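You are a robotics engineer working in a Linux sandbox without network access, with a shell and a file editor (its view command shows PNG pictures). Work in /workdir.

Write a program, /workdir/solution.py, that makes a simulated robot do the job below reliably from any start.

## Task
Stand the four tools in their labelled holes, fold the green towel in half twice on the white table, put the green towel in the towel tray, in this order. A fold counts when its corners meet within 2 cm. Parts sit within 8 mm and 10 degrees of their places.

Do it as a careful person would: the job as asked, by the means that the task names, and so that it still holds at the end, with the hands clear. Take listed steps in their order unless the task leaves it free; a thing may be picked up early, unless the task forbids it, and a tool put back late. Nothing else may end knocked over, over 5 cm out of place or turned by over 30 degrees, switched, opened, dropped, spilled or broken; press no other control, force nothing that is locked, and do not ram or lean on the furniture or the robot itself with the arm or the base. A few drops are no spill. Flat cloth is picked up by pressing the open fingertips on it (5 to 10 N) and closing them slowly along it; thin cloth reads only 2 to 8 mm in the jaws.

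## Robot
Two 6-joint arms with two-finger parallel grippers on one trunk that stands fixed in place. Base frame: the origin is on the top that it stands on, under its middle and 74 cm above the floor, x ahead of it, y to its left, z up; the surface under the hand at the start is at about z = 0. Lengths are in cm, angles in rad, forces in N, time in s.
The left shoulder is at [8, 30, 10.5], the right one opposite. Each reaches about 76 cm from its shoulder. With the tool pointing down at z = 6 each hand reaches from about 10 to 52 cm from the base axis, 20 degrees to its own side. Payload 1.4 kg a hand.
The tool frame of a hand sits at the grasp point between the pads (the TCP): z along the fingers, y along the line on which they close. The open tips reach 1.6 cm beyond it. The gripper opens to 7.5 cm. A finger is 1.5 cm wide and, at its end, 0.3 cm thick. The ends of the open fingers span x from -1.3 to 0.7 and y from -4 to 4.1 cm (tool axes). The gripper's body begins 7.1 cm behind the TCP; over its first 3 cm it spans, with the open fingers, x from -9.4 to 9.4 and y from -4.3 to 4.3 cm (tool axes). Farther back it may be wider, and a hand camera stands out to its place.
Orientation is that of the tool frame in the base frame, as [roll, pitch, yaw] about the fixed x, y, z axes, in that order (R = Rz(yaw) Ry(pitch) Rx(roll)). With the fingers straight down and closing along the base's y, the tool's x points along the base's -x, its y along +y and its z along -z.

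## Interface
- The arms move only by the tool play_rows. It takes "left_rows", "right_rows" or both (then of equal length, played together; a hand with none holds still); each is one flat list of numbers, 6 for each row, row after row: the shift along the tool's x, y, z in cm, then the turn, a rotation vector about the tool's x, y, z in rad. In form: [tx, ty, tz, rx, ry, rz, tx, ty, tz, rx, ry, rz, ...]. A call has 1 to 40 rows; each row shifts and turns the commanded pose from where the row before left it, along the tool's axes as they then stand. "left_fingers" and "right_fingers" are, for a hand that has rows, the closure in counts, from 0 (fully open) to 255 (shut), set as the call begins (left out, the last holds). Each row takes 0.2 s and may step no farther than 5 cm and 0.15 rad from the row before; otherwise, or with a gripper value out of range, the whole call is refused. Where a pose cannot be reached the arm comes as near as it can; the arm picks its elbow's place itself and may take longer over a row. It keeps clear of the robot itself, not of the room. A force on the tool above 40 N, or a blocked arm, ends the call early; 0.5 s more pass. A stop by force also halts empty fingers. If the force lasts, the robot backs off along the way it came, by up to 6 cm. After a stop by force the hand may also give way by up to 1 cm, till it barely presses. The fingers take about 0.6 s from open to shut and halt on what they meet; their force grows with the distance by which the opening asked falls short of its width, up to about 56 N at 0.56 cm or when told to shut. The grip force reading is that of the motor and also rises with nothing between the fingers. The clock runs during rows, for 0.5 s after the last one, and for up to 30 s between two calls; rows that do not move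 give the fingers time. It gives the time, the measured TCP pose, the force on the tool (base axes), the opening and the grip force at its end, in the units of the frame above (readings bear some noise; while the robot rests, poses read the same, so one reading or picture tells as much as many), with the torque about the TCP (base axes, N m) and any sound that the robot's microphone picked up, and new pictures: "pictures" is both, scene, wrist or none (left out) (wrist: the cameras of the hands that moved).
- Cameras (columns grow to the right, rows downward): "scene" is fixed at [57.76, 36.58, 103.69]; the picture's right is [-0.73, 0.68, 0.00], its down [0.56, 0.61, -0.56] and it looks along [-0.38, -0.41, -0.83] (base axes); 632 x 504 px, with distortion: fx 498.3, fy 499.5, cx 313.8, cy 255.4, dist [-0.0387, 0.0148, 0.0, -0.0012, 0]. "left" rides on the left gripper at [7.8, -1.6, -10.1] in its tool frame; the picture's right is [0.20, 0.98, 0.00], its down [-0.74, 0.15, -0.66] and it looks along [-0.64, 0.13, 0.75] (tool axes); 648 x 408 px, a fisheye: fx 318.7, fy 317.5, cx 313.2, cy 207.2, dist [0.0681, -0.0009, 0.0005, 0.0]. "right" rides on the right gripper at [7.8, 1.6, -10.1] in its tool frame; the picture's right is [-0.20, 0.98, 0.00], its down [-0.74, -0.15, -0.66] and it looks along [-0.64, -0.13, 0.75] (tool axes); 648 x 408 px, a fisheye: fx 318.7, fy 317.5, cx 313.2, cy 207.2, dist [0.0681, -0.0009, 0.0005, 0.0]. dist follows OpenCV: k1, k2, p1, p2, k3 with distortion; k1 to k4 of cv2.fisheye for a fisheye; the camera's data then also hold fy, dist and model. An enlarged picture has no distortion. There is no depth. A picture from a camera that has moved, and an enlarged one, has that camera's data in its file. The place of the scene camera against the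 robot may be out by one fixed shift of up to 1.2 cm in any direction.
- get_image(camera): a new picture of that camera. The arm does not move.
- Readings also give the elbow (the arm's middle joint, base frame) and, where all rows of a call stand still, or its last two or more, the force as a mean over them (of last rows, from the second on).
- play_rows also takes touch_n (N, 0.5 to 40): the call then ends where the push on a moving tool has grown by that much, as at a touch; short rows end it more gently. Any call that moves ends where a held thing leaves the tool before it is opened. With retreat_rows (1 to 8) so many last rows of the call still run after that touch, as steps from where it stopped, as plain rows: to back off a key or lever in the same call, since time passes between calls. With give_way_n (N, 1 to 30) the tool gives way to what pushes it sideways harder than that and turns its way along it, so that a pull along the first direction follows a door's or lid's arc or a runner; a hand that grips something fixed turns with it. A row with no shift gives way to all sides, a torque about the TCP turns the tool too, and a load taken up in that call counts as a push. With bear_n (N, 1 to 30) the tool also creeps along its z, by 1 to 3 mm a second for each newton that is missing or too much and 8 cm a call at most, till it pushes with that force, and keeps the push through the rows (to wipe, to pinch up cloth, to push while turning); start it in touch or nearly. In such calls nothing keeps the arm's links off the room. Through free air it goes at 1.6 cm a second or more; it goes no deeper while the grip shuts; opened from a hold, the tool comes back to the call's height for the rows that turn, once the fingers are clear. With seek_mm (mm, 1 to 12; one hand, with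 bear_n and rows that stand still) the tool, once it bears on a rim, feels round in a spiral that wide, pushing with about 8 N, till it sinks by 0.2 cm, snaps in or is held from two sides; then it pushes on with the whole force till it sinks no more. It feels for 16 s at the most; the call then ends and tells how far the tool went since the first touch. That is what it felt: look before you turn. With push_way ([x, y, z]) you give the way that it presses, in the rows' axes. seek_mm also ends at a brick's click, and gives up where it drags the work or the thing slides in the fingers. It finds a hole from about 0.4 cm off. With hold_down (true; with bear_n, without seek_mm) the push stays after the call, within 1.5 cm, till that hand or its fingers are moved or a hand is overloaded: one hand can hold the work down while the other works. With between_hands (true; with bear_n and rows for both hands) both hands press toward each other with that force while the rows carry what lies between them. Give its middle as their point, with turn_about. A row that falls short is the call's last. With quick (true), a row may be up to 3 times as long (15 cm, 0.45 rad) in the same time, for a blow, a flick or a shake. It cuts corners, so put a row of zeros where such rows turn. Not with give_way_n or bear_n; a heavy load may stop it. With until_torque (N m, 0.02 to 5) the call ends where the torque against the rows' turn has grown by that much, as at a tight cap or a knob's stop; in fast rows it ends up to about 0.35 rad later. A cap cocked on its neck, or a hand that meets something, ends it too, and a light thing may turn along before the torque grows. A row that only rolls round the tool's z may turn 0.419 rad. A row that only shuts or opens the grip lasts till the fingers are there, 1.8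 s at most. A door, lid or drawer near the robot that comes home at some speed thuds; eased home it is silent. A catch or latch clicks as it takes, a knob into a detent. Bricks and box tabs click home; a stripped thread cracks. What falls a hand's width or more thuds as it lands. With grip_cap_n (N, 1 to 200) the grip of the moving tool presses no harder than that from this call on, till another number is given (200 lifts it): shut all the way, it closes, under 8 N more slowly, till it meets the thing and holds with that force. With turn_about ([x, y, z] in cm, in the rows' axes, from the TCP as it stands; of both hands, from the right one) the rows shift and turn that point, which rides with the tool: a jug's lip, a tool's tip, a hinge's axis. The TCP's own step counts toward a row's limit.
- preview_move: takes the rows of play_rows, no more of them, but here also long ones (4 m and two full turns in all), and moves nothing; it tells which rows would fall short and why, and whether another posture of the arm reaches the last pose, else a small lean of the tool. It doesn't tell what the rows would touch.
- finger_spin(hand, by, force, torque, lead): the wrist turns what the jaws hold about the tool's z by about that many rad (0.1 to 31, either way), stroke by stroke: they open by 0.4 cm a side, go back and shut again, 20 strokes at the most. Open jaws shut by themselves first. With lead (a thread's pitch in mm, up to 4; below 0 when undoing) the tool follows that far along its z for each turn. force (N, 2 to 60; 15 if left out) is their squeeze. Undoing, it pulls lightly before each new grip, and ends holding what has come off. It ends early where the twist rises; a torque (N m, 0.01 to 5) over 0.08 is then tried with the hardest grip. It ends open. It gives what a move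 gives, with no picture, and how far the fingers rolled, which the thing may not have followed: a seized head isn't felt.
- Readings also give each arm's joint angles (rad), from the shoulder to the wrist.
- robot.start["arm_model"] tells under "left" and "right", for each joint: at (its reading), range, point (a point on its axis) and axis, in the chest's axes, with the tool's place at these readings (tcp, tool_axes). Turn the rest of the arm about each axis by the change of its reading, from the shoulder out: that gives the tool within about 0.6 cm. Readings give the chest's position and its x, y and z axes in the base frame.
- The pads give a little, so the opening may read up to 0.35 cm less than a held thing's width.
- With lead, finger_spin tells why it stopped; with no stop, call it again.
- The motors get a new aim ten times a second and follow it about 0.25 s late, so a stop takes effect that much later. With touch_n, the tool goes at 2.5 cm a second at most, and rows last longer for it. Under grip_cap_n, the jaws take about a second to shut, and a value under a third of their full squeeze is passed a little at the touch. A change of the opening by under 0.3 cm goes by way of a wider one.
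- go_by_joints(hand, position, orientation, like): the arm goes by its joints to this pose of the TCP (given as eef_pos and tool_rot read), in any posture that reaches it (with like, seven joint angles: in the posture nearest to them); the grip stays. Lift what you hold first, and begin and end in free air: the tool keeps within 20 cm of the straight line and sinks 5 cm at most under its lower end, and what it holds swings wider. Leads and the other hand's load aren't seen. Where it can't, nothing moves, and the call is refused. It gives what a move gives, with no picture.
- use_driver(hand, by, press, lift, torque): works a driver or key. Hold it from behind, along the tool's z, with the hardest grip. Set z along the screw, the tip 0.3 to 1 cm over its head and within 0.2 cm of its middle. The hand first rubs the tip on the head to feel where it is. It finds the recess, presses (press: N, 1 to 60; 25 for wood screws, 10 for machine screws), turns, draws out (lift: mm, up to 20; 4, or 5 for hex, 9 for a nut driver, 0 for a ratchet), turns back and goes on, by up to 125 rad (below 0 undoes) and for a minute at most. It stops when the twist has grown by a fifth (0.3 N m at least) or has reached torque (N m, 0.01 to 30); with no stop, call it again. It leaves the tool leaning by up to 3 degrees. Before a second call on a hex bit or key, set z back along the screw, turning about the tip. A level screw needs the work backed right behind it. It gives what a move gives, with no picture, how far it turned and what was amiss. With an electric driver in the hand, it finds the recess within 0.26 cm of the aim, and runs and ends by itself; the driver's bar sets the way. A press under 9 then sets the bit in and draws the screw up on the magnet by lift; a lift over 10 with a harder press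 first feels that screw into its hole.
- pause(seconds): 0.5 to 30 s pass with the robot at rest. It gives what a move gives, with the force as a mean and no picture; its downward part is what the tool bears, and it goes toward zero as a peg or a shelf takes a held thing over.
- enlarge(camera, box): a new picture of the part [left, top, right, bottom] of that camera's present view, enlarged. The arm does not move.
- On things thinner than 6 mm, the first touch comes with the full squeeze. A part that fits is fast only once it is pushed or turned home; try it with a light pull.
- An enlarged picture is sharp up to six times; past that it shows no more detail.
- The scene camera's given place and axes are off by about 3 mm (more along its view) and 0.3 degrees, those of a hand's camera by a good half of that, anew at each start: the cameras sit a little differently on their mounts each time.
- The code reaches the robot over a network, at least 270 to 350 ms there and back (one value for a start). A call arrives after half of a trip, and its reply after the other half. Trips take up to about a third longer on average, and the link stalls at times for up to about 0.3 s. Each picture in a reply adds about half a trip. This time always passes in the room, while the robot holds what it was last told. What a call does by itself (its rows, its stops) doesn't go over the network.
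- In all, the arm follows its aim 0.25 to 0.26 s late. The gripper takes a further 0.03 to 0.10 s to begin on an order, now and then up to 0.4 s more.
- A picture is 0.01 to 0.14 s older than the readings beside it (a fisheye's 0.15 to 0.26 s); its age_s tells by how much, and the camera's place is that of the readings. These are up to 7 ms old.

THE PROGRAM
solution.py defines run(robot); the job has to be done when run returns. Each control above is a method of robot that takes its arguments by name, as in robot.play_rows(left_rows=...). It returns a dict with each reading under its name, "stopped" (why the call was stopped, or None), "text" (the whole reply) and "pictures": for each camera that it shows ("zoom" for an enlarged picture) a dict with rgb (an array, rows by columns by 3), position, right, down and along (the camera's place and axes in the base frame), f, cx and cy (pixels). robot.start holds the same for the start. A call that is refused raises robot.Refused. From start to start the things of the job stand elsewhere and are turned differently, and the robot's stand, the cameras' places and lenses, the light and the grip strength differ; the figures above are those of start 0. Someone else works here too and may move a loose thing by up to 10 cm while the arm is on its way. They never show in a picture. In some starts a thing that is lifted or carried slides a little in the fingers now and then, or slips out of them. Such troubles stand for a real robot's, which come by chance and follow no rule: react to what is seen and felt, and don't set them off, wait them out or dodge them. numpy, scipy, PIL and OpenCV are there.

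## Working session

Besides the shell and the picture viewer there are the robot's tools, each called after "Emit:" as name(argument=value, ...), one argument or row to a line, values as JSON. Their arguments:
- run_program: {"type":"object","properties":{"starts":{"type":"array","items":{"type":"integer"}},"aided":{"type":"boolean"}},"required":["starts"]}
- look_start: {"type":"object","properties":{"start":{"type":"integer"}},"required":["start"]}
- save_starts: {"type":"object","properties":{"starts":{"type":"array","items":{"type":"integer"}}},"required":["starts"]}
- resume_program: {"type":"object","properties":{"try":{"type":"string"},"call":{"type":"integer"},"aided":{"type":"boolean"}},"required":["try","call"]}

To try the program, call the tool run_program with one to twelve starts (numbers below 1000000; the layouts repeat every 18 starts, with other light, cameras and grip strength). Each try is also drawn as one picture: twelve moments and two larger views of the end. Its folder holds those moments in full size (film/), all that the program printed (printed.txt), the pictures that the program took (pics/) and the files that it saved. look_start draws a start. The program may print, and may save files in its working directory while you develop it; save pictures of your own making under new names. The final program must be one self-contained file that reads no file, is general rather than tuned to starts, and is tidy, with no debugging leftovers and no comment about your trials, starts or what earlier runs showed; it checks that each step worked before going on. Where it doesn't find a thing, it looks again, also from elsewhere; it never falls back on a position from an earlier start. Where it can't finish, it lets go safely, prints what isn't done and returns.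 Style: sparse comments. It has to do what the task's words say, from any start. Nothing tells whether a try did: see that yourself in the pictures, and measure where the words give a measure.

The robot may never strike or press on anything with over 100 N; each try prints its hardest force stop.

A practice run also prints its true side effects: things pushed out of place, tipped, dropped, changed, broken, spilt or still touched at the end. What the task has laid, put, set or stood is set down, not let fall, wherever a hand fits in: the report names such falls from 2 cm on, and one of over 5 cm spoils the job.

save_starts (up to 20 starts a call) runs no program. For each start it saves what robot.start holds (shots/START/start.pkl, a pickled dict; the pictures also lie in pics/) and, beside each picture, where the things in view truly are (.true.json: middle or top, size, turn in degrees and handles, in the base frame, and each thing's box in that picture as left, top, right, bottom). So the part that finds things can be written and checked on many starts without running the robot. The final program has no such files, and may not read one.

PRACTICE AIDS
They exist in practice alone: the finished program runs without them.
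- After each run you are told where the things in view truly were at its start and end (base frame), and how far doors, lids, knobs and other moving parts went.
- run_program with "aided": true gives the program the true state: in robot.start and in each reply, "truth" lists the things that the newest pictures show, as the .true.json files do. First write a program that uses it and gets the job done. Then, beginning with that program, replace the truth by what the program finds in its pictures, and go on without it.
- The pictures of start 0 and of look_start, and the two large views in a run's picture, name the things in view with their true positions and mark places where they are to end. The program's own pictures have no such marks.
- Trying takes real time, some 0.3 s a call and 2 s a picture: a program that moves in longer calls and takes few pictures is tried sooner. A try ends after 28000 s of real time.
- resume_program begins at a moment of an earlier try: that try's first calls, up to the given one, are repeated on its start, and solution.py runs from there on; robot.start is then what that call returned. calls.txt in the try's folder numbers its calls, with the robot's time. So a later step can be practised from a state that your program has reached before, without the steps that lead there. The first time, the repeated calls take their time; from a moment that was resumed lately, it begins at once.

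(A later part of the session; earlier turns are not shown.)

```bash
cd /workdir && cat src/60_cloth.py src/30_rig.py src/00_head.py
```

```text
TOWEL_SHORT, TOWEL_LONG = 28.0, 38.5
TOWEL_DIAGONAL, TOWEL_AREA = np.hypot(TOWEL_SHORT, TOWEL_LONG), TOWEL_SHORT * TOWEL_LONG
TABLE = Map(TABLE_LOW, TABLE_HIGH + [3, 0], 0.2)


def green_in(view):
    return (grown(colour_mask(view, "green"), 3) & colour_mask(view, "green", 0.8)).astype(np.float32)


class Corner:
    def __init__(self, pos, inward, angle):
        self.pos, self.inward, self.angle = pos, inward, angle

    def inset(self, distance):
        return self.pos + distance * self.inward


class Edge:
    """The straight line between two corners of the outline, from the left one to the right one."""

    def __init__(self, shape, ends):
        self.right, self.left = sorted(ends, key=lambda corner: corner.pos[1])
        self.middle, self.length = (self.left.pos + self.right.pos) / 2, norm(self.right.pos - self.left.pos)
        self.along = unit(self.right.pos - self.left.pos)
        self.inward = np.cross(UP, self.along) * np.sign(np.cross(UP, self.along) @ (self.left.inward + self.right.inward))
        self.line = np.linspace(self.left.pos, self.right.pos, 40)
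        self.free = shape.depth(self.line) < 1.6
        self.square = [corner for corner, side in ((self.left, 1), (self.right, -1)) if abs(corner.angle - 1.6) < 0.35
                       and corner.inward @ unit(side * self.along + self.inward) > np.cos(0.25)]
        self.clean = len(self.square) == 2 and abs(self.length - TOWEL_LONG) < 1.6


class Shape:
    """The towel's outline on the table."""

    def __init__(self, view, mask):
        self.view, self.mask = view, mask
        inside, outside = (np.maximum(ndimage.distance_transform_edt(part) - 0.5, 0) for part in (mask, ~mask))
        self.depths = ndimage.gaussian_filter((inside - outside) * TABLE.cell, 0.8)
        self.area = mask.sum() * TABLE.cell ** 2
        self.middle = at(TABLE.xy[mask].mean(0), 0)
        rim = ndimage.gaussian_filter1d(TABLE.low + outline(mask)[:, ::-1] * TABLE.cell, 1.0, axis=0, mode="wrap")
        run = np.r_[0, np.cumsum(np.linalg.norm(np.diff(rim, axis=0), axis=1))]
        steps = np.arange(0, run[-1], 0.2)
        self.rim = np.c_[np.interp(steps, run, rim[:, 0]), np.interp(steps, run, rim[:, 1]), 0 * steps]

    def corners(self, widest=2.4):
        """The outline's outward bends, each with the angle between its sides."""
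        before, after = (unit(np.roll(self.rim, steps, 0) - self.rim) for steps in (18, -18))
        angles = np.arccos(np.clip((before * after).sum(1), -1, 1))
        sharpest = np.flatnonzero((angles == ndimage.minimum_filter1d(angles, 25, mode="wrap")) & (angles < widest))
        found = [Corner(self.rim[i], unit(before[i] + after[i]), angles[i]) for i in sharpest]
        return [corner for corner in found if self.depth(corner.inset(0.7)) > 0]

    def depth(self, points):
        """How far inside the outline the points are."""
        cells = TABLE.cells(points)
        return ndimage.map_coordinates(self.depths, cells.reshape(-1, 2).T, order=1, mode="nearest").reshape(cells.shape[:-1])

    def edges(self, length, slack):
        found = [Edge(self, ends) for ends in combinations(self.corners(), 2)]
        return [edge for edge in found if abs(edge.length - length) < slack and self.depth(edge.line).min() > -2.5]

    def rim_from(self, starts, way):
        """Where the outline is crossed on the way out from these points."""
        tracks = starts[:, None] + np.arange(0, 45, 0.05)[:, None] * way
        return tracks[np.arange(len(starts)), np.argmin(self.depth(tracks) > 0, 1)]

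    def side(self, starts, way):
        """A point of the straight side that is met on the way out from these points, and its outward direction."""
        dx, dy, x, y = cv2.fitLine(self.rim_from(starts, way)[:, :2].astype(np.float32), cv2.DIST_L1, 0, 0.01, 0.01).ravel()
        return vec(x, y, 0), vec(dy, -dx, 0) * np.sign(vec(dy, -dx, 0) @ way)

    def end(self, inside, way):
        """The frame of a strip's end: at the corner that is met along way on the left, with x out of the long side."""
        across = np.cross(UP, way)
        point, way = self.side(inside + np.linspace(-3, 3, 15)[:, None] * across, way)
        beside, across = self.side(point - np.linspace(1.5, 8, 15)[:, None] * way, np.cross(UP, way))
        point, way = self.side(beside - np.linspace(1.5, 12, 15)[:, None] * across, way)
        corner = np.linalg.lstsq([way, across], [point @ way, beside @ across], rcond=None)[0]
        return Pose(corner, turn(UP * bearing(across + np.cross(UP, way))))

    def seam(self, edge):
        """How plainly a dark line follows the edge where it crosses the cloth."""
        band = np.linspace(edge.left.pos, edge.right.pos, 300)[:, None] + np.linspace(-2, 2, 61)[:, None] * edge.inward
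        shade = np.log(sample(self.view.rgb[..., 1].astype(np.float32), self.view.project(band)) + 8)
        groove = ndimage.gaussian_filter(shade, (4, 4)) - ndimage.gaussian_filter(shade, (4, 1))
        inside = self.depth(band) > 1.0
        return float((groove * inside).max(1)[inside[:, 30]].mean()) if inside[:, 30].any() else 0.0

    def offset_in(self, view, point, level, slack=4.0):
        """How far off the outline around the point appears in a hand's picture, or None if it looks different."""
        near = Map(point - 5 - slack, point + 5 + slack, 0.1)
        margin = int(slack / near.cell)
        known = near.picture(view, level, (~view.blind).astype(np.float32))
        seen = (2 * near.picture(view, level, green_in(view)) - 1) * known
        expected = 2 * sample(self.mask.astype(np.float32), TABLE.cells(near.xy)[..., ::-1]) - 1
        weight = np.exp(-((near.xy - point[:2]) ** 2).sum(-1) / 18).astype(np.float32)
        inner = np.s_[margin:-margin, margin:-margin]
        match = cv2.matchTemplate(seen, (expected * weight)[inner], cv2.TM_CCORR)
        match /= cv2.matchTemplate(known, weight[inner], cv2.TM_CCORR) + 1
        shifts = (np.moveaxis(np.indices(match.shape), 0, -1) - margin) * near.cell
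        best = np.unravel_index(np.argmax(match - 0.003 * (shifts ** 2).sum(-1)), match.shape)
        note("match", shifts[best], match[best])
        return at(shifts[best], 0) if match[best] > 0.68 and abs(shifts[best]).max() < slack - 0.15 else None


class Oblong:
    """The rectangle around an outline, with its axes nearest to those of the base."""

    def __init__(self, shape):
        middle, _, degrees = cv2.minAreaRect(shape.rim[:, :2].astype(np.float32))
        self.shape, self.pose = shape, Pose(at(middle, 0), turn(UP * wrap(np.radians(degrees), np.pi / 2)))
        self.ahead, self.leftward, _ = self.pose.rot.T
        self.size = np.ptp(self.pose.to_local(shape.rim), axis=0)
        self.fill = shape.area / self.size[:2].prod()

    def corner(self, ahead, leftward):
        """Where the straight sides meet in the quarter with these signs."""
        x, y = ahead * self.ahead, leftward * self.leftward
        inner = self.pose.to_world((self.size / 2 - 4) * [ahead, leftward, 0])
        steps = np.linspace(-2, 2, 9)[:, None]
        return inner + sum(way * np.median((self.shape.rim_from(inner + steps * other, way) - inner) @ way)
                           for way, other in ((x, y), (y, x)))


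def lowest_ray(view):
    """The ray to the lowest point of the hanging towel, scaled to reach out one cm on the level."""
    found = blobs(green_in(view) > 0.5, 400)
    if not found:
        raise Failed("the lifted towel is not to be seen")
    rays = view.rays(pixels_of(np.any([blob for blob in found if blob.sum() > 0.1 * found[0].sum()], 0)))
    ray = rays[rays[:, 2] < rays[:, 2].min() + 0.006].mean(0)
    return ray / norm(ray[:2])


def find_towel(view):
    found = blobs(closed(TABLE.picture(view, 0.2, green_in(view)) > 0.5, 1), 40 / TABLE.cell ** 2)
    return Shape(view, ndimage.binary_fill_holes(found[0])) if found else None


class Arm(Kinematics):
    def __init__(self, name, start):
        super().__init__(start["arm_model"][name])
        self.name = name
        self.read(start)

    def read(self, reply):
        if self.name + "_eef_pos" not in reply:
            return
        rot = Rotation.from_euler("xyz", reply[self.name + "_tool_rot"]).as_matrix()
        self.pose = Pose(reply[self.name + "_eef_pos"], rot)
        self.joints = self.from_reading(reply[self.name + "_joint angles"])
        self.force = np.array(reply.get(self.name + "_mean force", reply[self.name + "_ft_force"]), float)
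        self.torque = np.array(reply[self.name + "_torque"], float)
        self.opening = reply[self.name + "_gripper_width"]


class Rig:
    """The robot, with moves given as poses in the base frame."""

    def __init__(self, robot):
        self.robot = robot
        self.left, self.right = Arm("left", robot.start), Arm("right", robot.start)
        self.arms = (self.left, self.right)
        self.scene = View(robot.start["pictures"]["scene"])

    def call(self, control, **arguments):
        reply = getattr(self.robot, control)(**arguments)
        for arm in self.arms:
            arm.read(reply)
        return reply

    def move(self, paths, step=3.0, swing=0.13, jaws=None, rest=0, **options):
        """Plays one list of poses for each moving arm, at most step cm and swing rad a row."""
        poses = {arm: [arm.pose] for arm in paths}
        for goals in zip(*paths.values()):
            legs = [(poses[arm], poses[arm][-1], goal) for arm, goal in zip(paths, goals)]
            count = int(max(max(norm(b.pos - a.pos) / step, a.angle_to(b) / swing) for _, a, b in legs)) + 1
            for track, a, b in legs:
                track.extend(a.toward(b, (i + 1) / count) for i in range(count))
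        rows = {arm: [[*a.to_local(b.pos), *rotvec(a.rot.T @ b.rot)] for a, b in zip(track, track[1:])]
                + [[0.0] * 6] * rest for arm, track in poses.items()}
        for first in range(0, len(next(iter(rows.values()))), 40):
            for arm in paths:
                options[arm.name + "_rows"] = np.round(rows[arm][first:first + 40], 5).ravel().tolist()
                if jaws is not None:
                    opening = jaws[arm] if isinstance(jaws, dict) else jaws
                    options[arm.name + "_fingers"] = int(round(255 * (1 - opening / FULL_OPENING)))
            reply = self.call("play_rows", **options)
            if reply["stopped"]:
                break
        return reply

    def go(self, arm, *poses, **options):
        return self.move({arm: poses}, **options)

    def settle(self, goals, within=0.08):
        """Takes up the lag of the soft joints."""
        for _ in range(3):
            if max(norm(arm.pose.pos - goal.pos) for arm, goal in goals.items()) > within:
                self.move({arm: [goal] for arm, goal in goals.items()})

    def travel(self, space, goal, **options):
        for _ in range(2):
            reply = self.go(space.arm, *space.route(goal), **options)
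            if reply["stopped"]:
                raise Failed(reply["stopped"].split(";")[0])
            if norm(space.arm.pose.pos - goal.pos) < 1.5:
                return
        raise Failed(f"the {space.arm.name} hand did not arrive")

    def hides(self, arm, pose, points):
        """The share of the points that the arm would hide from the scene camera."""
        centres, radii = all_balls(arm, pose)
        return np.mean([(from_segment(centres, point, self.scene.pos) - radii).min() < 1.5 for point in points])

    def stand_aside(self, arm, points, obstacles=(), always=False):
        """Folds the arm up over its base if that shows the scene camera more of the points."""
        space = Space(arm, obstacles, arm.opening)
        folded = [Pose(arm.base + 15 * heading(yaw) + 18 * UP, pointing(yaw, 0.33)) for yaw in np.linspace(-2, 2, 21)]
        poses = [arm.pose] * (not always) + [pose for pose in folded if space.room(pose) > 2
                                             and not (always and abs(pose.pos[1]) < abs(arm.base[1]) - 1)]
        goal = min(poses, key=lambda pose: self.hides(arm, pose, points) + 0.0003 * norm(pose.pos - arm.pose.pos),
                   default=arm.pose)
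        if norm(goal.pos - arm.pose.pos) > 1.5:
            self.travel(space, goal, step=4.0)

    def hand_view(self, arm):
        view = View(self.call("get_image", camera=arm.name)["pictures"][arm.name])
        view.blind = grown(hand_outline(view, arm), 5)
        return view

    def scene_view(self):
        return self.from_scene(self.call("get_image", camera="scene")["pictures"]["scene"])

    def zoom(self, points):
        """An enlarged scene picture that holds these points."""
        pixels = np.clip(self.scene.project(points), 0, self.scene.size - 1)
        box = [*np.floor(pixels.min(0)), *np.ceil(pixels.max(0))]
        return self.from_scene(self.call("enlarge", camera="scene", box=[int(v) for v in box])["pictures"]["zoom"])

    def from_scene(self, picture):
        view = View(picture)
        view.pos, view.rot = self.scene.pos, self.scene.rot
        hidden = np.zeros(view.blind.shape, np.uint8)
        for arm in self.arms:
            hidden |= grown(hand_outline(view, arm), view.scale(arm.pose.pos))
            for centre, radius in zip(*all_balls(arm, arm.pose)):
                pixel = np.clip(view.project(centre), -9000, 9000).astype(int)
                cv2.circle(hidden, pixel.tolist(), int((radius + 1) * view.scale(centre)), 1, -1)
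        view.blind = hidden > 0
        return view

    def calibrate_scene(self):
        """Corrects the scene camera's place by the arms' drilled base plates."""
        view = self.scene_view()
        sightings = [(arm.base, plate_pixel(view, arm.base)) for arm in self.arms]
        pos, rot = view.pos, view.rot

        def errors(x):
            view.pos, view.rot = pos + 0.7 * x[:3], turn(0.004 * x[3:]) @ rot
            return np.concatenate([x] + [(view.project(base) - seen) / 0.4 for base, seen in sightings
                                         if seen is not None])
        errors(least_squares(errors, np.zeros(6)).x)
        note("scene shift", view.pos - pos, [s is not None for _, s in sightings])
        self.scene = view


def hand_outline(view, arm):
    parts = [finger_points(arm.opening, 1), finger_points(arm.opening, -1), PALM]
    return np.any([view.covered_by(arm.pose.to_world(part)) for part in parts], 0)


def plate_pixel(view, base):
    def band(image):
        image = image.astype(np.float32)
        return cv2.GaussianBlur(image, (0, 0), 1.5) - cv2.GaussianBlur(image, (0, 0), 4)

    area, slack = Map(base - [8, 14.5, 0], base + [8, 14.5, 0], 0.1), 30
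    x, y = np.moveaxis(abs(area.xy - base[:2]), -1, 0)
    light = (x > 3.5) | (y > 10) | (np.hypot(x - 2, abs(y - 7) - 2) < 0.3)
    pattern = (band(light) * (y > 4.3))[slack:-slack, slack:-slack]
    inside = shrunk(area.picture(view, image=np.ones(view.rgb.shape[:2], np.uint8)), 8)
    seen = np.clip(band(np.log(area.picture(view).mean(2) + 10)), -0.2, 0.2) * inside
    _, score, _, (column, row) = cv2.minMaxLoc(cv2.matchTemplate(seen, pattern, cv2.TM_CCORR) / (pattern ** 2).sum())
    return view.project(base + vec(row - slack, column - slack, 0) * area.cell) if score > 0.15 else None


from contextlib import suppress
from itertools import combinations, product, takewhile

import numpy as np
import cv2
from scipy import ndimage
from scipy.optimize import least_squares
from scipy.spatial.distance import cdist
from scipy.spatial.transform import Rotation

UP = np.array([0.0, 0.0, 1.0])


class Failed(Exception):
    pass


def vec(*values):
    return np.array(values, float)


def norm(v):
    return float(np.linalg.norm(v))


def unit(v):
    v = np.asarray(v, float)
    return v / np.maximum(np.linalg.norm(v, axis=-1, keepdims=True), 1e-9)


def at(xy, z):
    return vec(xy[0], xy[1], z)


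def heading(angle):
    return vec(np.cos(angle), np.sin(angle), 0)


def bearing(v):
    return float(np.arctan2(v[1], v[0]))


def wrap(angle, period=2 * np.pi):
    return (angle + period / 2) % period - period / 2


def turn(rotvec):
    return cv2.Rodrigues(np.asarray(rotvec, float))[0]


def rotvec(matrix):
    return Rotation.from_matrix(matrix).as_rotvec()
```

```bash
cd /workdir && cat dev/log.py dev/e26.py build.py dev/lm.py dev/sm.py
```

```text
import pickle as _pk, time as _tm, os as _os, traceback as _tb
np.set_printoptions(precision=2, suppress=True, linewidth=200)
TRUTH = {}
class Logged:
    def __init__(self, robot):
        self._r = robot; self.start = robot.start; self.Refused = robot.Refused; self.n = 0
        self.f = open('log.pkl', 'wb'); self._put('start', {}, robot.start); self.clock = 0
    def _put(self, name, kw, r):
        for t in r.get('truth') or []: TRUTH[t['name']] = t
        self.clock = r.get('clock', getattr(self, 'clock', 0))
        rr = dict(r)
        rr['pictures'] = {c: {**p, 'rgb': cv2.imencode('.png', p['rgb'], [cv2.IMWRITE_PNG_COMPRESSION, 1])[1]} for c, p in (r.get('pictures') or {}).items()}
        _pk.dump((self.n, name, kw, rr), self.f); self.f.flush()
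    def __getattr__(self, name):
        def f(**kw):
            self.n += 1
            r = getattr(self._r, name)(**kw)
            self._put(name, kw, r)
            short = [l for l in r['text'].split('\n') if 'out of reach' in l or 'sound' in l or 'left the' in l]
            if (r['stopped'] and 'touch_n' not in kw) or short: print('   !', self.n, r['stopped'], short)
            return r
        return f
def note(*a):
    print('[%d %.0fs]' % (ROBOT.n, ROBOT.clock), *[round(float(x), 3) if isinstance(x, (float, np.floating)) else x for x in a])
def towel_truth():
    t = TRUTH.get('green towel')
    return (t['own_corners'], t['lies_open'], t['top_z']) if t else None
def truth_of(tool):
    for k, t in TRUTH.items():
        if tool.name in k: return t['centre'], t['tilt'], t['foot_top_z'][0]
def dev_setup(robot):
    if 'scene' not in robot.start['pictures']: robot.start['pictures'] = robot.get_image(camera='scene')['pictures']
    rig = Rig(robot)
    if robot.start['clock'] < 1: rig.move({a: [a.eased(a.pose.raised(h)) for h in (3, 6)] for a in rig.arms})
    for a in rig.arms:
        if a.opening > 1.5: rig.stand_aside(a, [a.base + [x, y, 0] for x in (-3, 3) for y in (-9, -6, 6, 9)])
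    rig.calibrate_scene()
    return rig
RACK_DEV = [rod([15.5, y, 0], [15.5, y, h], r) for y, h, r in ((-53.2, 10.5, 1.8), (-48.4, 8.5, 1.3), (-43.8, 7, 1), (-39.3, 12.6, 1.2))] + [block(Pose([15.5, -46.45, 0], np.eye(3)), RACK_SOLIDS[1][0])]

def show(s):
    cs = s.corners(); note(round(s.area), [(np.round(c.pos[:2], 1).tolist(), round(np.degrees(c.angle))) for c in cs], towel_truth()); return cs
def dev_hands(rig):
    H = Hands(rig); H.obstacles = RACK_DEV
    for a in rig.arms: H.yaws[a] = a.joints[0] - a.joints[5]
    return H
VERBOSE = False
def cdiff():
    if not towel_truth(): return ['']
    c = np.array(towel_truth()[0]); return c[1] - c[0], c[2] - c[3], c[3] - c[0], 'max %.1f %.1f' % (cdist(c[:, :2], c[:, :2]).max(), cdist(c, c).max())
COLLECT = False; EXACT = [False]; STOP_AT = None; MAX_HUNTS = 99
class Stop(BaseException): pass
def dev_pics(rig, arms, what):
    if COLLECT and EXACT[0]:
        for a in arms: rig.hand_view(a)
        note('pics', what, [tip_of(a) for a in arms], towel_truth())
        if what == 'shut': EXACT[0] = False
def dev_hover(H, pinches, way, d):
    EXACT[0] = True
    if not COLLECT: return
    for a, p in pinches.items():
        for s in (-1, 1):
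            try:
                H.rig.travel(Space(a, H.around(a), 4.5), reaching(a, p.point + s * d * way + 3.5 * UP, p.yaw), jaws=p.jaws, rest=1); H.rig.hand_view(a); note('pics hover', a.name, s)
            except Failed as e: print('hover', e)
def dev_stage(job):
    note('==', job.steps[job.stage].__name__, job.tries)
    if job.stage == STOP_AT or job.tries[0] > MAX_HUNTS or _tm.time() - T0 > MAX_REAL: raise Stop()
def tail(extra=''):
    print(' ' * 1700); print(extra, towel_truth(), cdiff()[-1] if towel_truth() else '')
P = {}
def spread4():
    if not towel_truth(): return ['']
    c = np.array(towel_truth()[0]); return 'rel', (c - c.mean(0)).round(1).tolist(), 'max %.1f %.1f' % (cdist(c[:, :2], c[:, :2]).max(), cdist(c, c).max())
_note = note
def note(*a):
    import io, contextlib
    b = io.StringIO()
    with contextlib.redirect_stdout(b): _note(*a)
    import re
    print(re.sub(r'(\d\.\d{3})\d+', r'\1', b.getvalue().replace('np.float64', '').replace('array', '').rstrip()))
def C(): return np.array(towel_truth()[0])
def Cs(): return C().round(1).tolist() if towel_truth() else ''
T0 = _tm.time(); MAX_REAL = 2400
def dev_look(H, arms, what):
    if VERBOSE:
        for a in arms: H.rig.hand_view(a)
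    note(what, [tip_of(a).round(1).tolist() for a in arms], Cs())
TRAYS = [(28.4,19.9),(28.8,22.7),(31,21.3),(28.2,20.7),(30,16.4),(32.7,21.3),(32.5,20.6),(27.2,21.5),(33,21.9),(33.7,18.7),(31.5,18.1),(27.2,22),(29.1,18.9),(27.1,22.9),(32.7,19.7),(26.6,19.6),(33.5,18.3),(27.1,19.1)]
VARIANTS = {}
def pick_variant():
    if 'tray' in TRUTH:
        P.update(VARIANTS.get(int(np.argmin(cdist([TRUTH['tray']['top'][:2]], TRAYS))), {})); print('VARIANT', P)
MAX_HUNTS = 2; MAX_REAL = 900; VERBOSE = True
VARIANTS = {1: dict(jaws2=6.0), 6: dict(jaws2=6.0), 12: dict(jaws2=6.0), 17: dict(jaws2=6.0)}
import glob,sys,re
# build.py final | build.py dev [experiment file]
src=''.join(open(f).read() for f in sorted(glob.glob('/workdir/src/*.py')))
if sys.argv[1]=='final':
    src=''.join(l for l in src.splitlines(True) if not re.match(r'\s*note\(',l) and not l.rstrip().endswith('#DEV'))
    src=src.rstrip()+'\n'
else:
    src+=open('/workdir/dev/log.py').read()
    if len(sys.argv)>2: src+='\n'+open(sys.argv[2]).read()
    src+='''
_run = run
def run(robot):
    global ROBOT
    ROBOT = Logged(robot); t = _tm.time()
    import contextlib
    with open('notes.txt', 'w', buffering=1) as f, contextlib.redirect_stdout(f):
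        try: pick_variant(); _run(ROBOT)
        except Stop: print('STOPPED')
        finally: print('END', *spread4(), 'real time %.0f cpu %.0f' % (_tm.time() - t, _tm.process_time()))
    print(spread4()[-1])
'''
compile(src,'solution.py','exec')
open('/workdir/solution.py','w').write(src)
# lm.py run start cols size n1 n2 ... : montage of logged pictures (log call numbers), cropped round the green; n:cam picks the camera
import sys,cv2,numpy as np,pickle
def pics(run,start):
    out={}
    with open('/workdir/runs/%03d_start%d/log.pkl'%(run,start),'rb') as f:
        while True:
            try: e=pickle.load(f)
            except Exception: break
            if e[3]['pictures']: out[e[0]]=list(e[3]['pictures'].values())[0]['rgb']
    return out
cols,size=int(sys.argv[1]),int(sys.argv[2]); ims=[]; full=False
for a in sys.argv[3:]:
    if a=='full': full=True; continue
    if a=='crop': full=False; continue
    if '_' in a: run,start=map(int,a.split('_')); P=pics(run,start); continue
    n=max(k for k in P if k<=int(a))
    im=cv2.imdecode(P[n],1)[:,:,::-1].copy(); h=cv2.cvtColor(im,cv2.COLOR_BGR2HSV)
    m=cv2.morphologyEx(((h[...,0]>38)&(h[...,0]<70)&(h[...,1]>80)&(h[...,2]>25)).astype(np.uint8),cv2.MORPH_OPEN,np.ones((9,9)))
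    if m.any():
        k,lab,st,_=cv2.connectedComponentsWithStats(cv2.dilate(m,np.ones((15,15)))); m=(lab==1+np.argmax(st[1:,4])).astype(np.uint8)
    x,y,w,hh=cv2.boundingRect(m) if m.any() and not full else (20,20,im.shape[1]-40,im.shape[0]-40)
    W=max(w+40,int((hh+40)*4/3)); s=size/W
    o=cv2.warpAffine(cv2.GaussianBlur(im,(0,0),0.45/s) if s<0.8 else im,np.float32([[s,0,size/2-s*(x+w/2)],[0,s,size*3/8-s*(y+hh/2)]]),(size,size*3//4),flags=cv2.INTER_CUBIC)
    cv2.putText(o,'%d:%d'%(start,n),(4,14),0,0.45,(0,0,255),1); ims.append(o)
while len(ims)%cols: ims.append(np.zeros_like(ims[0]))
cv2.imwrite('/workdir/v/m.png',np.vstack([np.hstack(ims[i:i+cols]) for i in range(0,len(ims),cols)]))
# compact story of the towel part of each start of a run
import sys,glob,re
for d in sorted(glob.glob('/workdir/runs/%03d_*'%int(sys.argv[1]))):
    if len(sys.argv)>2 and d.split('start')[1] not in sys.argv[2:]: continue
    out=[]; on=False
    for l in open(d+'/notes.txt'):
        m=re.match(r'\[(\d+) \d+s\] (.*)',l); n,t=(m[1],m[2]) if m else ('',l.strip())
        if 'TOOLS DONE' in t or t.startswith('=='): on=True
        if t.startswith('Trying') or t.startswith('Giving'): out.append('<'+t[14:60]+'>')
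        if not on: continue
        if t.startswith('=='):
            if out and out[-1].startswith('@'+n+' '): out.pop()
            out.append('@%s %s'%(n,t.split()[1].replace('lay_by_','').upper()))
        elif t.startswith('gripped'): out.append('g'+re.match(r'gripped \[(.*?)\]',t)[1].replace('0.','.').replace(' ',''))
        elif t.startswith('hangs'):
            z=[round(c[2]) for c in eval(t[t.index('['):])] if '[' in t else ''; out.append('h%d:%.0f%s'%(int(n),float(t.split()[1]),str(z).replace(' ','')))
        elif t.startswith('caught'): out.append('c%s:%s'%(n,t.split()[1]))
        elif t.startswith('span'): out.append('span%s:%.1f'%(n,float(t.split()[1])))
        elif t.startswith('END'): out.append(t[t.index('max'):] if 'max' in t else t)
        elif t.startswith('Not done'): out.append('NOTDONE')
    print(d.split('start')[1]+':',' '.join(out)[:1500])
```

```bash
cd /workdir && for s in 19 29 35; do echo "== $s"; awk '/== fold_twice/{f=1} f' runs/050_start$s/notes.txt | grep -v match | cut -c1-260 | tail -n 32; done
```

```text
== 19
[189 406s] == fold_twice [1, 1, 1, 0, 0]
[189 406s] strip? [14.97 40.17  0.  ] 0.968 (([-0.3,  0.7, -0.1]), ([ 0.5, -0.2, -0.2]), ([  1.8, -38.4,   0.2]), 'max 39.4 39.4')
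[202 432s] shut [('right', 1.94, ([-0.62,  0.4 ]), (-0.048), (-0.035))]
[204 435s] gripped [0.42] [[43.7, 0.6, 0.2], [43.3, 1.4, 0.1], [44.2, -35.7, 0.7], [44.1, -34.3, 0.7]]
[205 441s] hanging [0.41] [[43.2, -35.2, 3.3], [44.3, -35.8, 2.7], [38.9, -37.9, 33.6], [38.2, -35.1, 36.5]]
[208 446s] lying end [ 32.57 -30.97   0.  ] -1.233 [-7.39  4.34  0.  ] [[42.1, -27.2, 1.5], [43.4, -28.2, 0.8], [38.1, -15.6, 9.7], [39.5, -15.3, 12.8]]
[211 449s] over 8 [[42.1, -27.2, 1.5], [43.4, -28.2, 0.7], [46.1, -21.1, 1.9], [46.9, -20.7, 4.2]]
[213 452s] over 4 [[42.0, -27.4, 1.7], [43.3, -28.4, 1.3], [44.0, -21.0, 0.4], [43.5, -22.7, 1.5]]
[214 455s] over 0 [[41.6, -28.9, 0.1], [41.3, -29.7, 0.1], [40.0, -22.2, 0.4], [39.1, -24.1, 0.6]]
[218 462s] pressed [[33.0, -23.1, 0.9]] [[40.7, -30.5, 0.1], [39.4, -31.8, 0.1], [38.9, -25.7, 0.8], [37.3, -26.6, 0.6]]
[220 465s] spread [[31.7, -23.4, 0.6]] [[40.9, -30.4, 0.1], [39.5, -31.6, 0.1], [39.5, -25.1, 1.0], [37.6, -26.3, 0.6]]
[223 471s] lifted [[33.1, -23.6, 6.3]] [[40.9, -30.4, 0.1], [39.6, -31.6, 0.1], [40.3, -24.4, 0.5], [38.4, -25.6, 0.5]]
[226 474s] 269 [([27.5, -29.9], 104), ([39.5, -31.4], 108), ([42.9, -13.2], 96), ([27.9, -13.1], 95), ([26.2, -22.0], 137)] ([[40.9, -30.4, 0.1], [39.6, -31.6, 0.1], [40.3, -24.4, 0.5], [38.4, -25.6, 0.5]], 0.23, 4.0)
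[226 474s] == put_away [1, 1, 1, 1, 0]
[226 474s] pack? [15.94 18.78  0.  ] 0.899 rel [[1.1, -2.4, -0.2], [-0.2, -3.6, -0.2], [0.5, 3.6, 0.2], [-1.4, 2.4, 0.2]] max 7.2 7.2
[231 488s] down [-0.09  1.05  1.69] [[35.3, -12.9, 2.0]] [[40.9, -30.4, 0.1], [39.6, -31.6, 0.1], [40.3, -24.4, 0.5], [38.4, -25.6, 0.5]]
[233 492s] under [-0.1  4.1  3.2] [[36.3, -18.3, 2.2]] [[40.8, -30.7, 0.1], [39.5, -31.9, 0.1], [40.3, -24.7, 0.5], [38.4, -25.8, 0.5]]
[236 498s] gripped [0.33] [[35.3, -19.0, 1.7]] [[40.8, -31.3, 0.1], [39.4, -32.4, 0.1], [40.1, -25.1, 0.6], [38.2, -26.4, 0.4]]
[241 514s] hanging [0.32] [[18.4, 14.5, 6.6], [19.0, 16.4, 5.1], [20.0, 12.7, 6.1], [19.0, 13.4, 6.3]]
[245 521s] laid [[36.4, 22.4, 2.0]] [[24.9, 16.1, 0.5], [22.4, 19.4, 0.5], [24.8, 13.8, 0.5], [22.1, 14.5, 1.2]]
[250 530s] 333 [([21.4, 15.1], 114), ([40.9, 16.1], 110), ([40.4, 30.2], 103), ([24.6, 32.4], 91), ([19.8, 27.2], 91)] ([[24.9, 16.1, 0.6], [22.4, 19.4, 0.5], [24.8, 13.8, 0.5], [22.0, 14.6, 1.1]], 0.29, 2.8)
[250 530s] == lies_in_tray [1, 1, 1, 1, 1]
[250 530s] tray? [11.95 10.25  0.  ] [20.86 18.74  0.  ] 0.852 rel [[1.4, 0.1, -0.1], [-1.1, 3.4, -0.2], [1.3, -2.2, -0.2], [-1.5, -1.4, 0.4]] max 6.1 6.1
END rel [[1.4, 0.1, -0.1], [-1.1, 3.4, -0.2], [1.3, -2.2, -0.2], [-1.5, -1.4, 0.4]] max 6.1 6.1 real time 753 cpu 25
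== 29
[198 408s] == fold_twice [1, 2, 1, 0, 0]
[198 408s] strip? [14.91 40.04  0.  ] 0.981 (([-0.6, -0.2,  0. ]), ([ 0.2,  0.2, -0.2]), ([ 0.4, 39.3,  0.2]), 'max 39.7 39.7')
[207 430s] shut [('right', 1.36, ([-0.07,  0.12]), (-0.060), 0.0)]
[209 433s] gripped [0.41] [[43.9, -32.5, 0.7], [43.1, -32.9, 0.1], [45.0, 1.6, 0.1], [44.9, 1.3, 0.3]]
[210 438s] hanging [0.41] [[38.1, -35.2, 36.1], [38.6, -36.0, 33.4], [34.7, -23.4, 4.7], [35.2, -25.2, 4.1]]
[213 442s] lying end [ 34.93 -33.46   0.  ] -1.018 [-6.87  4.72  0.  ] [[40.3, -14.6, 13.7], [38.9, -15.6, 11.5], [34.2, -19.3, 0.1], [32.8, -24.9, 0.8]]
[216 446s] over 8 [[48.6, -22.8, 6.2], [47.1, -23.9, 4.2], [34.2, -19.3, 0.1], [32.9, -24.8, 0.8]]
[218 448s] over 4 [[44.7, -26.2, 2.4], [43.2, -27.1, 2.0], [34.2, -19.3, 0.1], [32.8, -24.9, 0.7]]
[219 451s] over 0 [[41.1, -28.5, 1.8], [39.5, -29.3, 0.5], [32.9, -19.8, 0.1], [30.3, -25.0, 0.5]]
[223 458s] pressed [[34.5, -26.1, 0.7]] [[35.5, -33.0, 0.6], [37.7, -31.4, 0.2], [34.4, -19.8, 0.1], [30.5, -24.0, 0.7]]
[225 461s] spread [[33.9, -26.1, 0.6]] [[35.5, -32.2, 1.2], [38.1, -30.9, 0.1], [35.4, -18.9, 0.1], [31.5, -23.4, 0.6]]
[228 466s] lifted [[34.7, -26.2, 6.1]] [[36.0, -32.5, 0.3], [38.1, -30.9, 0.1], [35.4, -19.0, 0.1], [31.5, -23.4, 0.7]]
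[231 469s] 217 [([27.9, -28.1], 125), ([36.9, -32.1], 113), ([43.8, -18.1], 130), ([40.3, -15.4], 132)] ([[36.0, -32.5, 0.3], [38.1, -30.9, 0.1], [35.4, -19.0, 0.1], [31.5, -23.4, 0.7]], 0.19, 5.8)
[231 469s] == put_away [1, 2, 1, 1, 0]
[231 469s] pack? [15.68 17.12  0.  ] 0.807 rel [[0.8, -6.0, 0.0], [2.9, -4.4, -0.2], [0.1, 7.5, -0.2], [-3.8, 3.1, 0.4]] max 13.5 13.5
[236 483s] down [0.24 0.79 1.94] [[39.3, -16.3, 2.9]] [[36.0, -32.5, 0.3], [38.1, -30.9, 0.1], [35.4, -19.0, 0.1], [31.5, -23.4, 0.7]]
[238 487s] under [-3.   4.3  1.2] [[40.2, -21.6, 3.1]] [[34.5, -33.4, 0.3], [37.6, -31.9, 0.1], [35.6, -19.7, 0.1], [31.3, -23.5, 0.7]]
[241 493s] gripped [0.40] [[39.1, -22.5, 2.9]] [[34.0, -33.9, 0.4], [37.2, -32.4, 0.1], [35.2, -20.2, 0.1], [31.0, -23.8, 0.6]]
[246 509s] hanging [0.39] [[16.3, 19.4, 2.2], [16.6, 20.9, 2.4], [25.6, 16.9, 1.2], [18.4, 24.9, 8.3]]
[250 515s] laid [[34.0, 22.4, 2.2]] [[18.2, 22.1, 1.3], [18.8, 24.8, 0.5], [29.6, 17.1, 0.5], [28.9, 28.7, 0.7]]
[255 523s] 296 [([17.3, 22.8], 117), ([22.9, 16.2], 103), ([33.2, 17.6], 119), ([37.8, 25.7], 119), ([34.3, 32.0], 135), ([20.2, 35.2], 137), ([17.4, 32.3], 128)] ([[17.8, 22.3, 1.0], [18.8, 25.2, 0.5], [29.5, 17.1, 0.5], [28.9, 28.7, 1.0]], 0.25, 5.0)
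[255 523s] == lies_in_tray [1, 2, 1, 1, 1]
[255 523s] tray? [11.04 14.14  0.  ] [20.85 19.2   0.  ] 0.741 rel [[-5.9, -1.0, 0.2], [-4.9, 1.9, -0.2], [5.8, -6.2, -0.2], [5.1, 5.4, 0.2]] max 13.4 13.4
END rel [[-5.9, -1.0, 0.2], [-4.9, 1.9, -0.2], [5.8, -6.2, -0.2], [5.1, 5.4, 0.2]] max 13.4 13.4 real time 762 cpu 25
== 35
[187 391s] == fold_twice [1, 1, 1, 0, 0]
[187 391s] strip? [14.9 40.8  0. ] 0.941 (([ 0. ,  0.4, -0.2]), ([ 0.2, -0.3, -0.2]), ([  2.1, -38.2,   0. ]), 'max 39.0 39.0')
[194 409s] shut [('right', 1.48, ([-0.25, -0.12]), (-0.058), 0.0)]
[196 412s] gripped [0.34] [[44.2, -0.1, 0.2], [43.6, 0.7, 0.1], [44.1, -34.1, 1.3], [44.5, -34.0, 1.8]]
[197 417s] hanging [0.34] [[44.5, -37.0, 3.1], [40.0, -39.2, 0.7], [37.2, -36.9, 37.4], [37.0, -36.6, 37.4]]
[200 421s] lying end [ 34.72 -36.53   0.  ] -0.825 [-7.05  3.79  0.  ] [[43.8, -29.1, 0.1], [32.4, -36.8, 0.1], [39.1, -15.3, 13.6], [39.1, -15.0, 13.9]]
[203 425s] over 8 [[43.8, -29.2, 0.1], [32.1, -36.9, 0.1], [44.2, -25.8, 6.1], [44.1, -25.6, 6.5]]
[205 427s] over 4 [[43.7, -29.8, 0.1], [31.3, -37.2, 0.1], [40.2, -30.5, 1.7], [40.9, -30.0, 2.7]]
[206 430s] over 0 [[40.6, -33.9, 0.1], [26.4, -39.7, 0.1], [36.6, -33.7, 1.2], [37.0, -33.2, 1.9]]
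[210 437s] pressed [[31.6, -31.3, 0.5]] [[40.3, -35.4, 0.1], [25.2, -38.7, 0.1], [33.6, -36.5, 0.4], [33.8, -36.4, 0.5]]
[212 440s] spread [[31.7, -31.1, 0.3]] [[39.3, -35.4, 0.1], [23.9, -39.9, 0.1], [35.3, -36.3, 1.1], [34.1, -37.4, 0.6]]
[215 444s] lifted [[31.7, -31.6, 5.6]] [[39.3, -35.7, 0.1], [23.9, -39.9, 0.1], [36.0, -36.2, 0.6], [35.1, -37.4, 0.2]]
[218 448s] 256 [([24.2, -39.4], 105), ([39.3, -35.3], 93), ([37.1, -21.2], 93), ([28.1, -20.0], 105)] ([[39.3, -35.7, 0.1], [23.9, -39.9, 0.1], [36.0, -36.2, 0.6], [35.1, -37.4, 0.2]], 0.23, 4.4)
[218 448s] == put_away [1, 1, 1, 1, 0]
[218 448s] pack? [16.73 19.73  0.  ] 0.777 rel [[5.7, 1.6, -0.2], [-9.7, -2.6, -0.2], [2.4, 1.1, 0.4], [1.5, -0.1, -0.0]] max 16.0 16.0
[218 448s] == fold_twice [1, 1, 2, 0, 0]
[218 448s] strip? [16.73 19.73  0.  ] 0.777 (([-15.4,  -4.2,   0. ]), ([0.9, 1.2, 0.4]), ([-4.2, -1.7,  0.1]), 'max 16.0 16.0')
[218 448s] == fold_once [1, 2, 1, 0, 0]
[218 448s] == lay_by_diagonal [2, 1, 1, 0, 0]
[228 474s] shut [('right', 0.19, ([0.49, 0.4 ]), (-0.004), (-0.061))]
[230 476s] gripped [0.19] [[39.1, -36.1, 0.1], [23.5, -39.2, 0.1], [35.7, -36.4, 0.5], [34.7, -37.5, 0.2]]
   ! 231 stopped in row 37 (right hand): the held thing left the tool; the commanded pose is now the measured one ['stopped in row 37 (right hand): the held thing left the tool; the commanded pose is now the measured one']
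Trying again: the right hand does not hold the towel
[236 494s] 265 [([18.9, -24.9], 99), ([29.3, -29.5], 111), ([39.5, -23.2], 70), ([38.6, -11.7], 71), ([32.5, -9.1], 95)] ([[31.7, -24.2, 0.1], [39.7, -12.4, 0.1], [24.4, -14.9, 0.1], [25.6, -12.9, 0.1]], 0.24, 8.5)
[236 494s] == fold_once [2, 1, 0, 0, 0]
[236 494s] == lay_by_diagonal [3, 0, 0, 0, 0]
STOPPED
END rel [[1.3, -8.1, 0.0], [9.4, 3.7, 0.0], [-6.0, 1.2, 0.0], [-4.8, 3.2, 0.0]] max 15.5 15.5 real time 668 cpu 24
```

```bash
cd /workdir && python3 dev/lm.py 4 380 50_19 189 206 208 209 50_29 198 211 213 214 50_35 187 198 200 201
```

```text
(no output)
```

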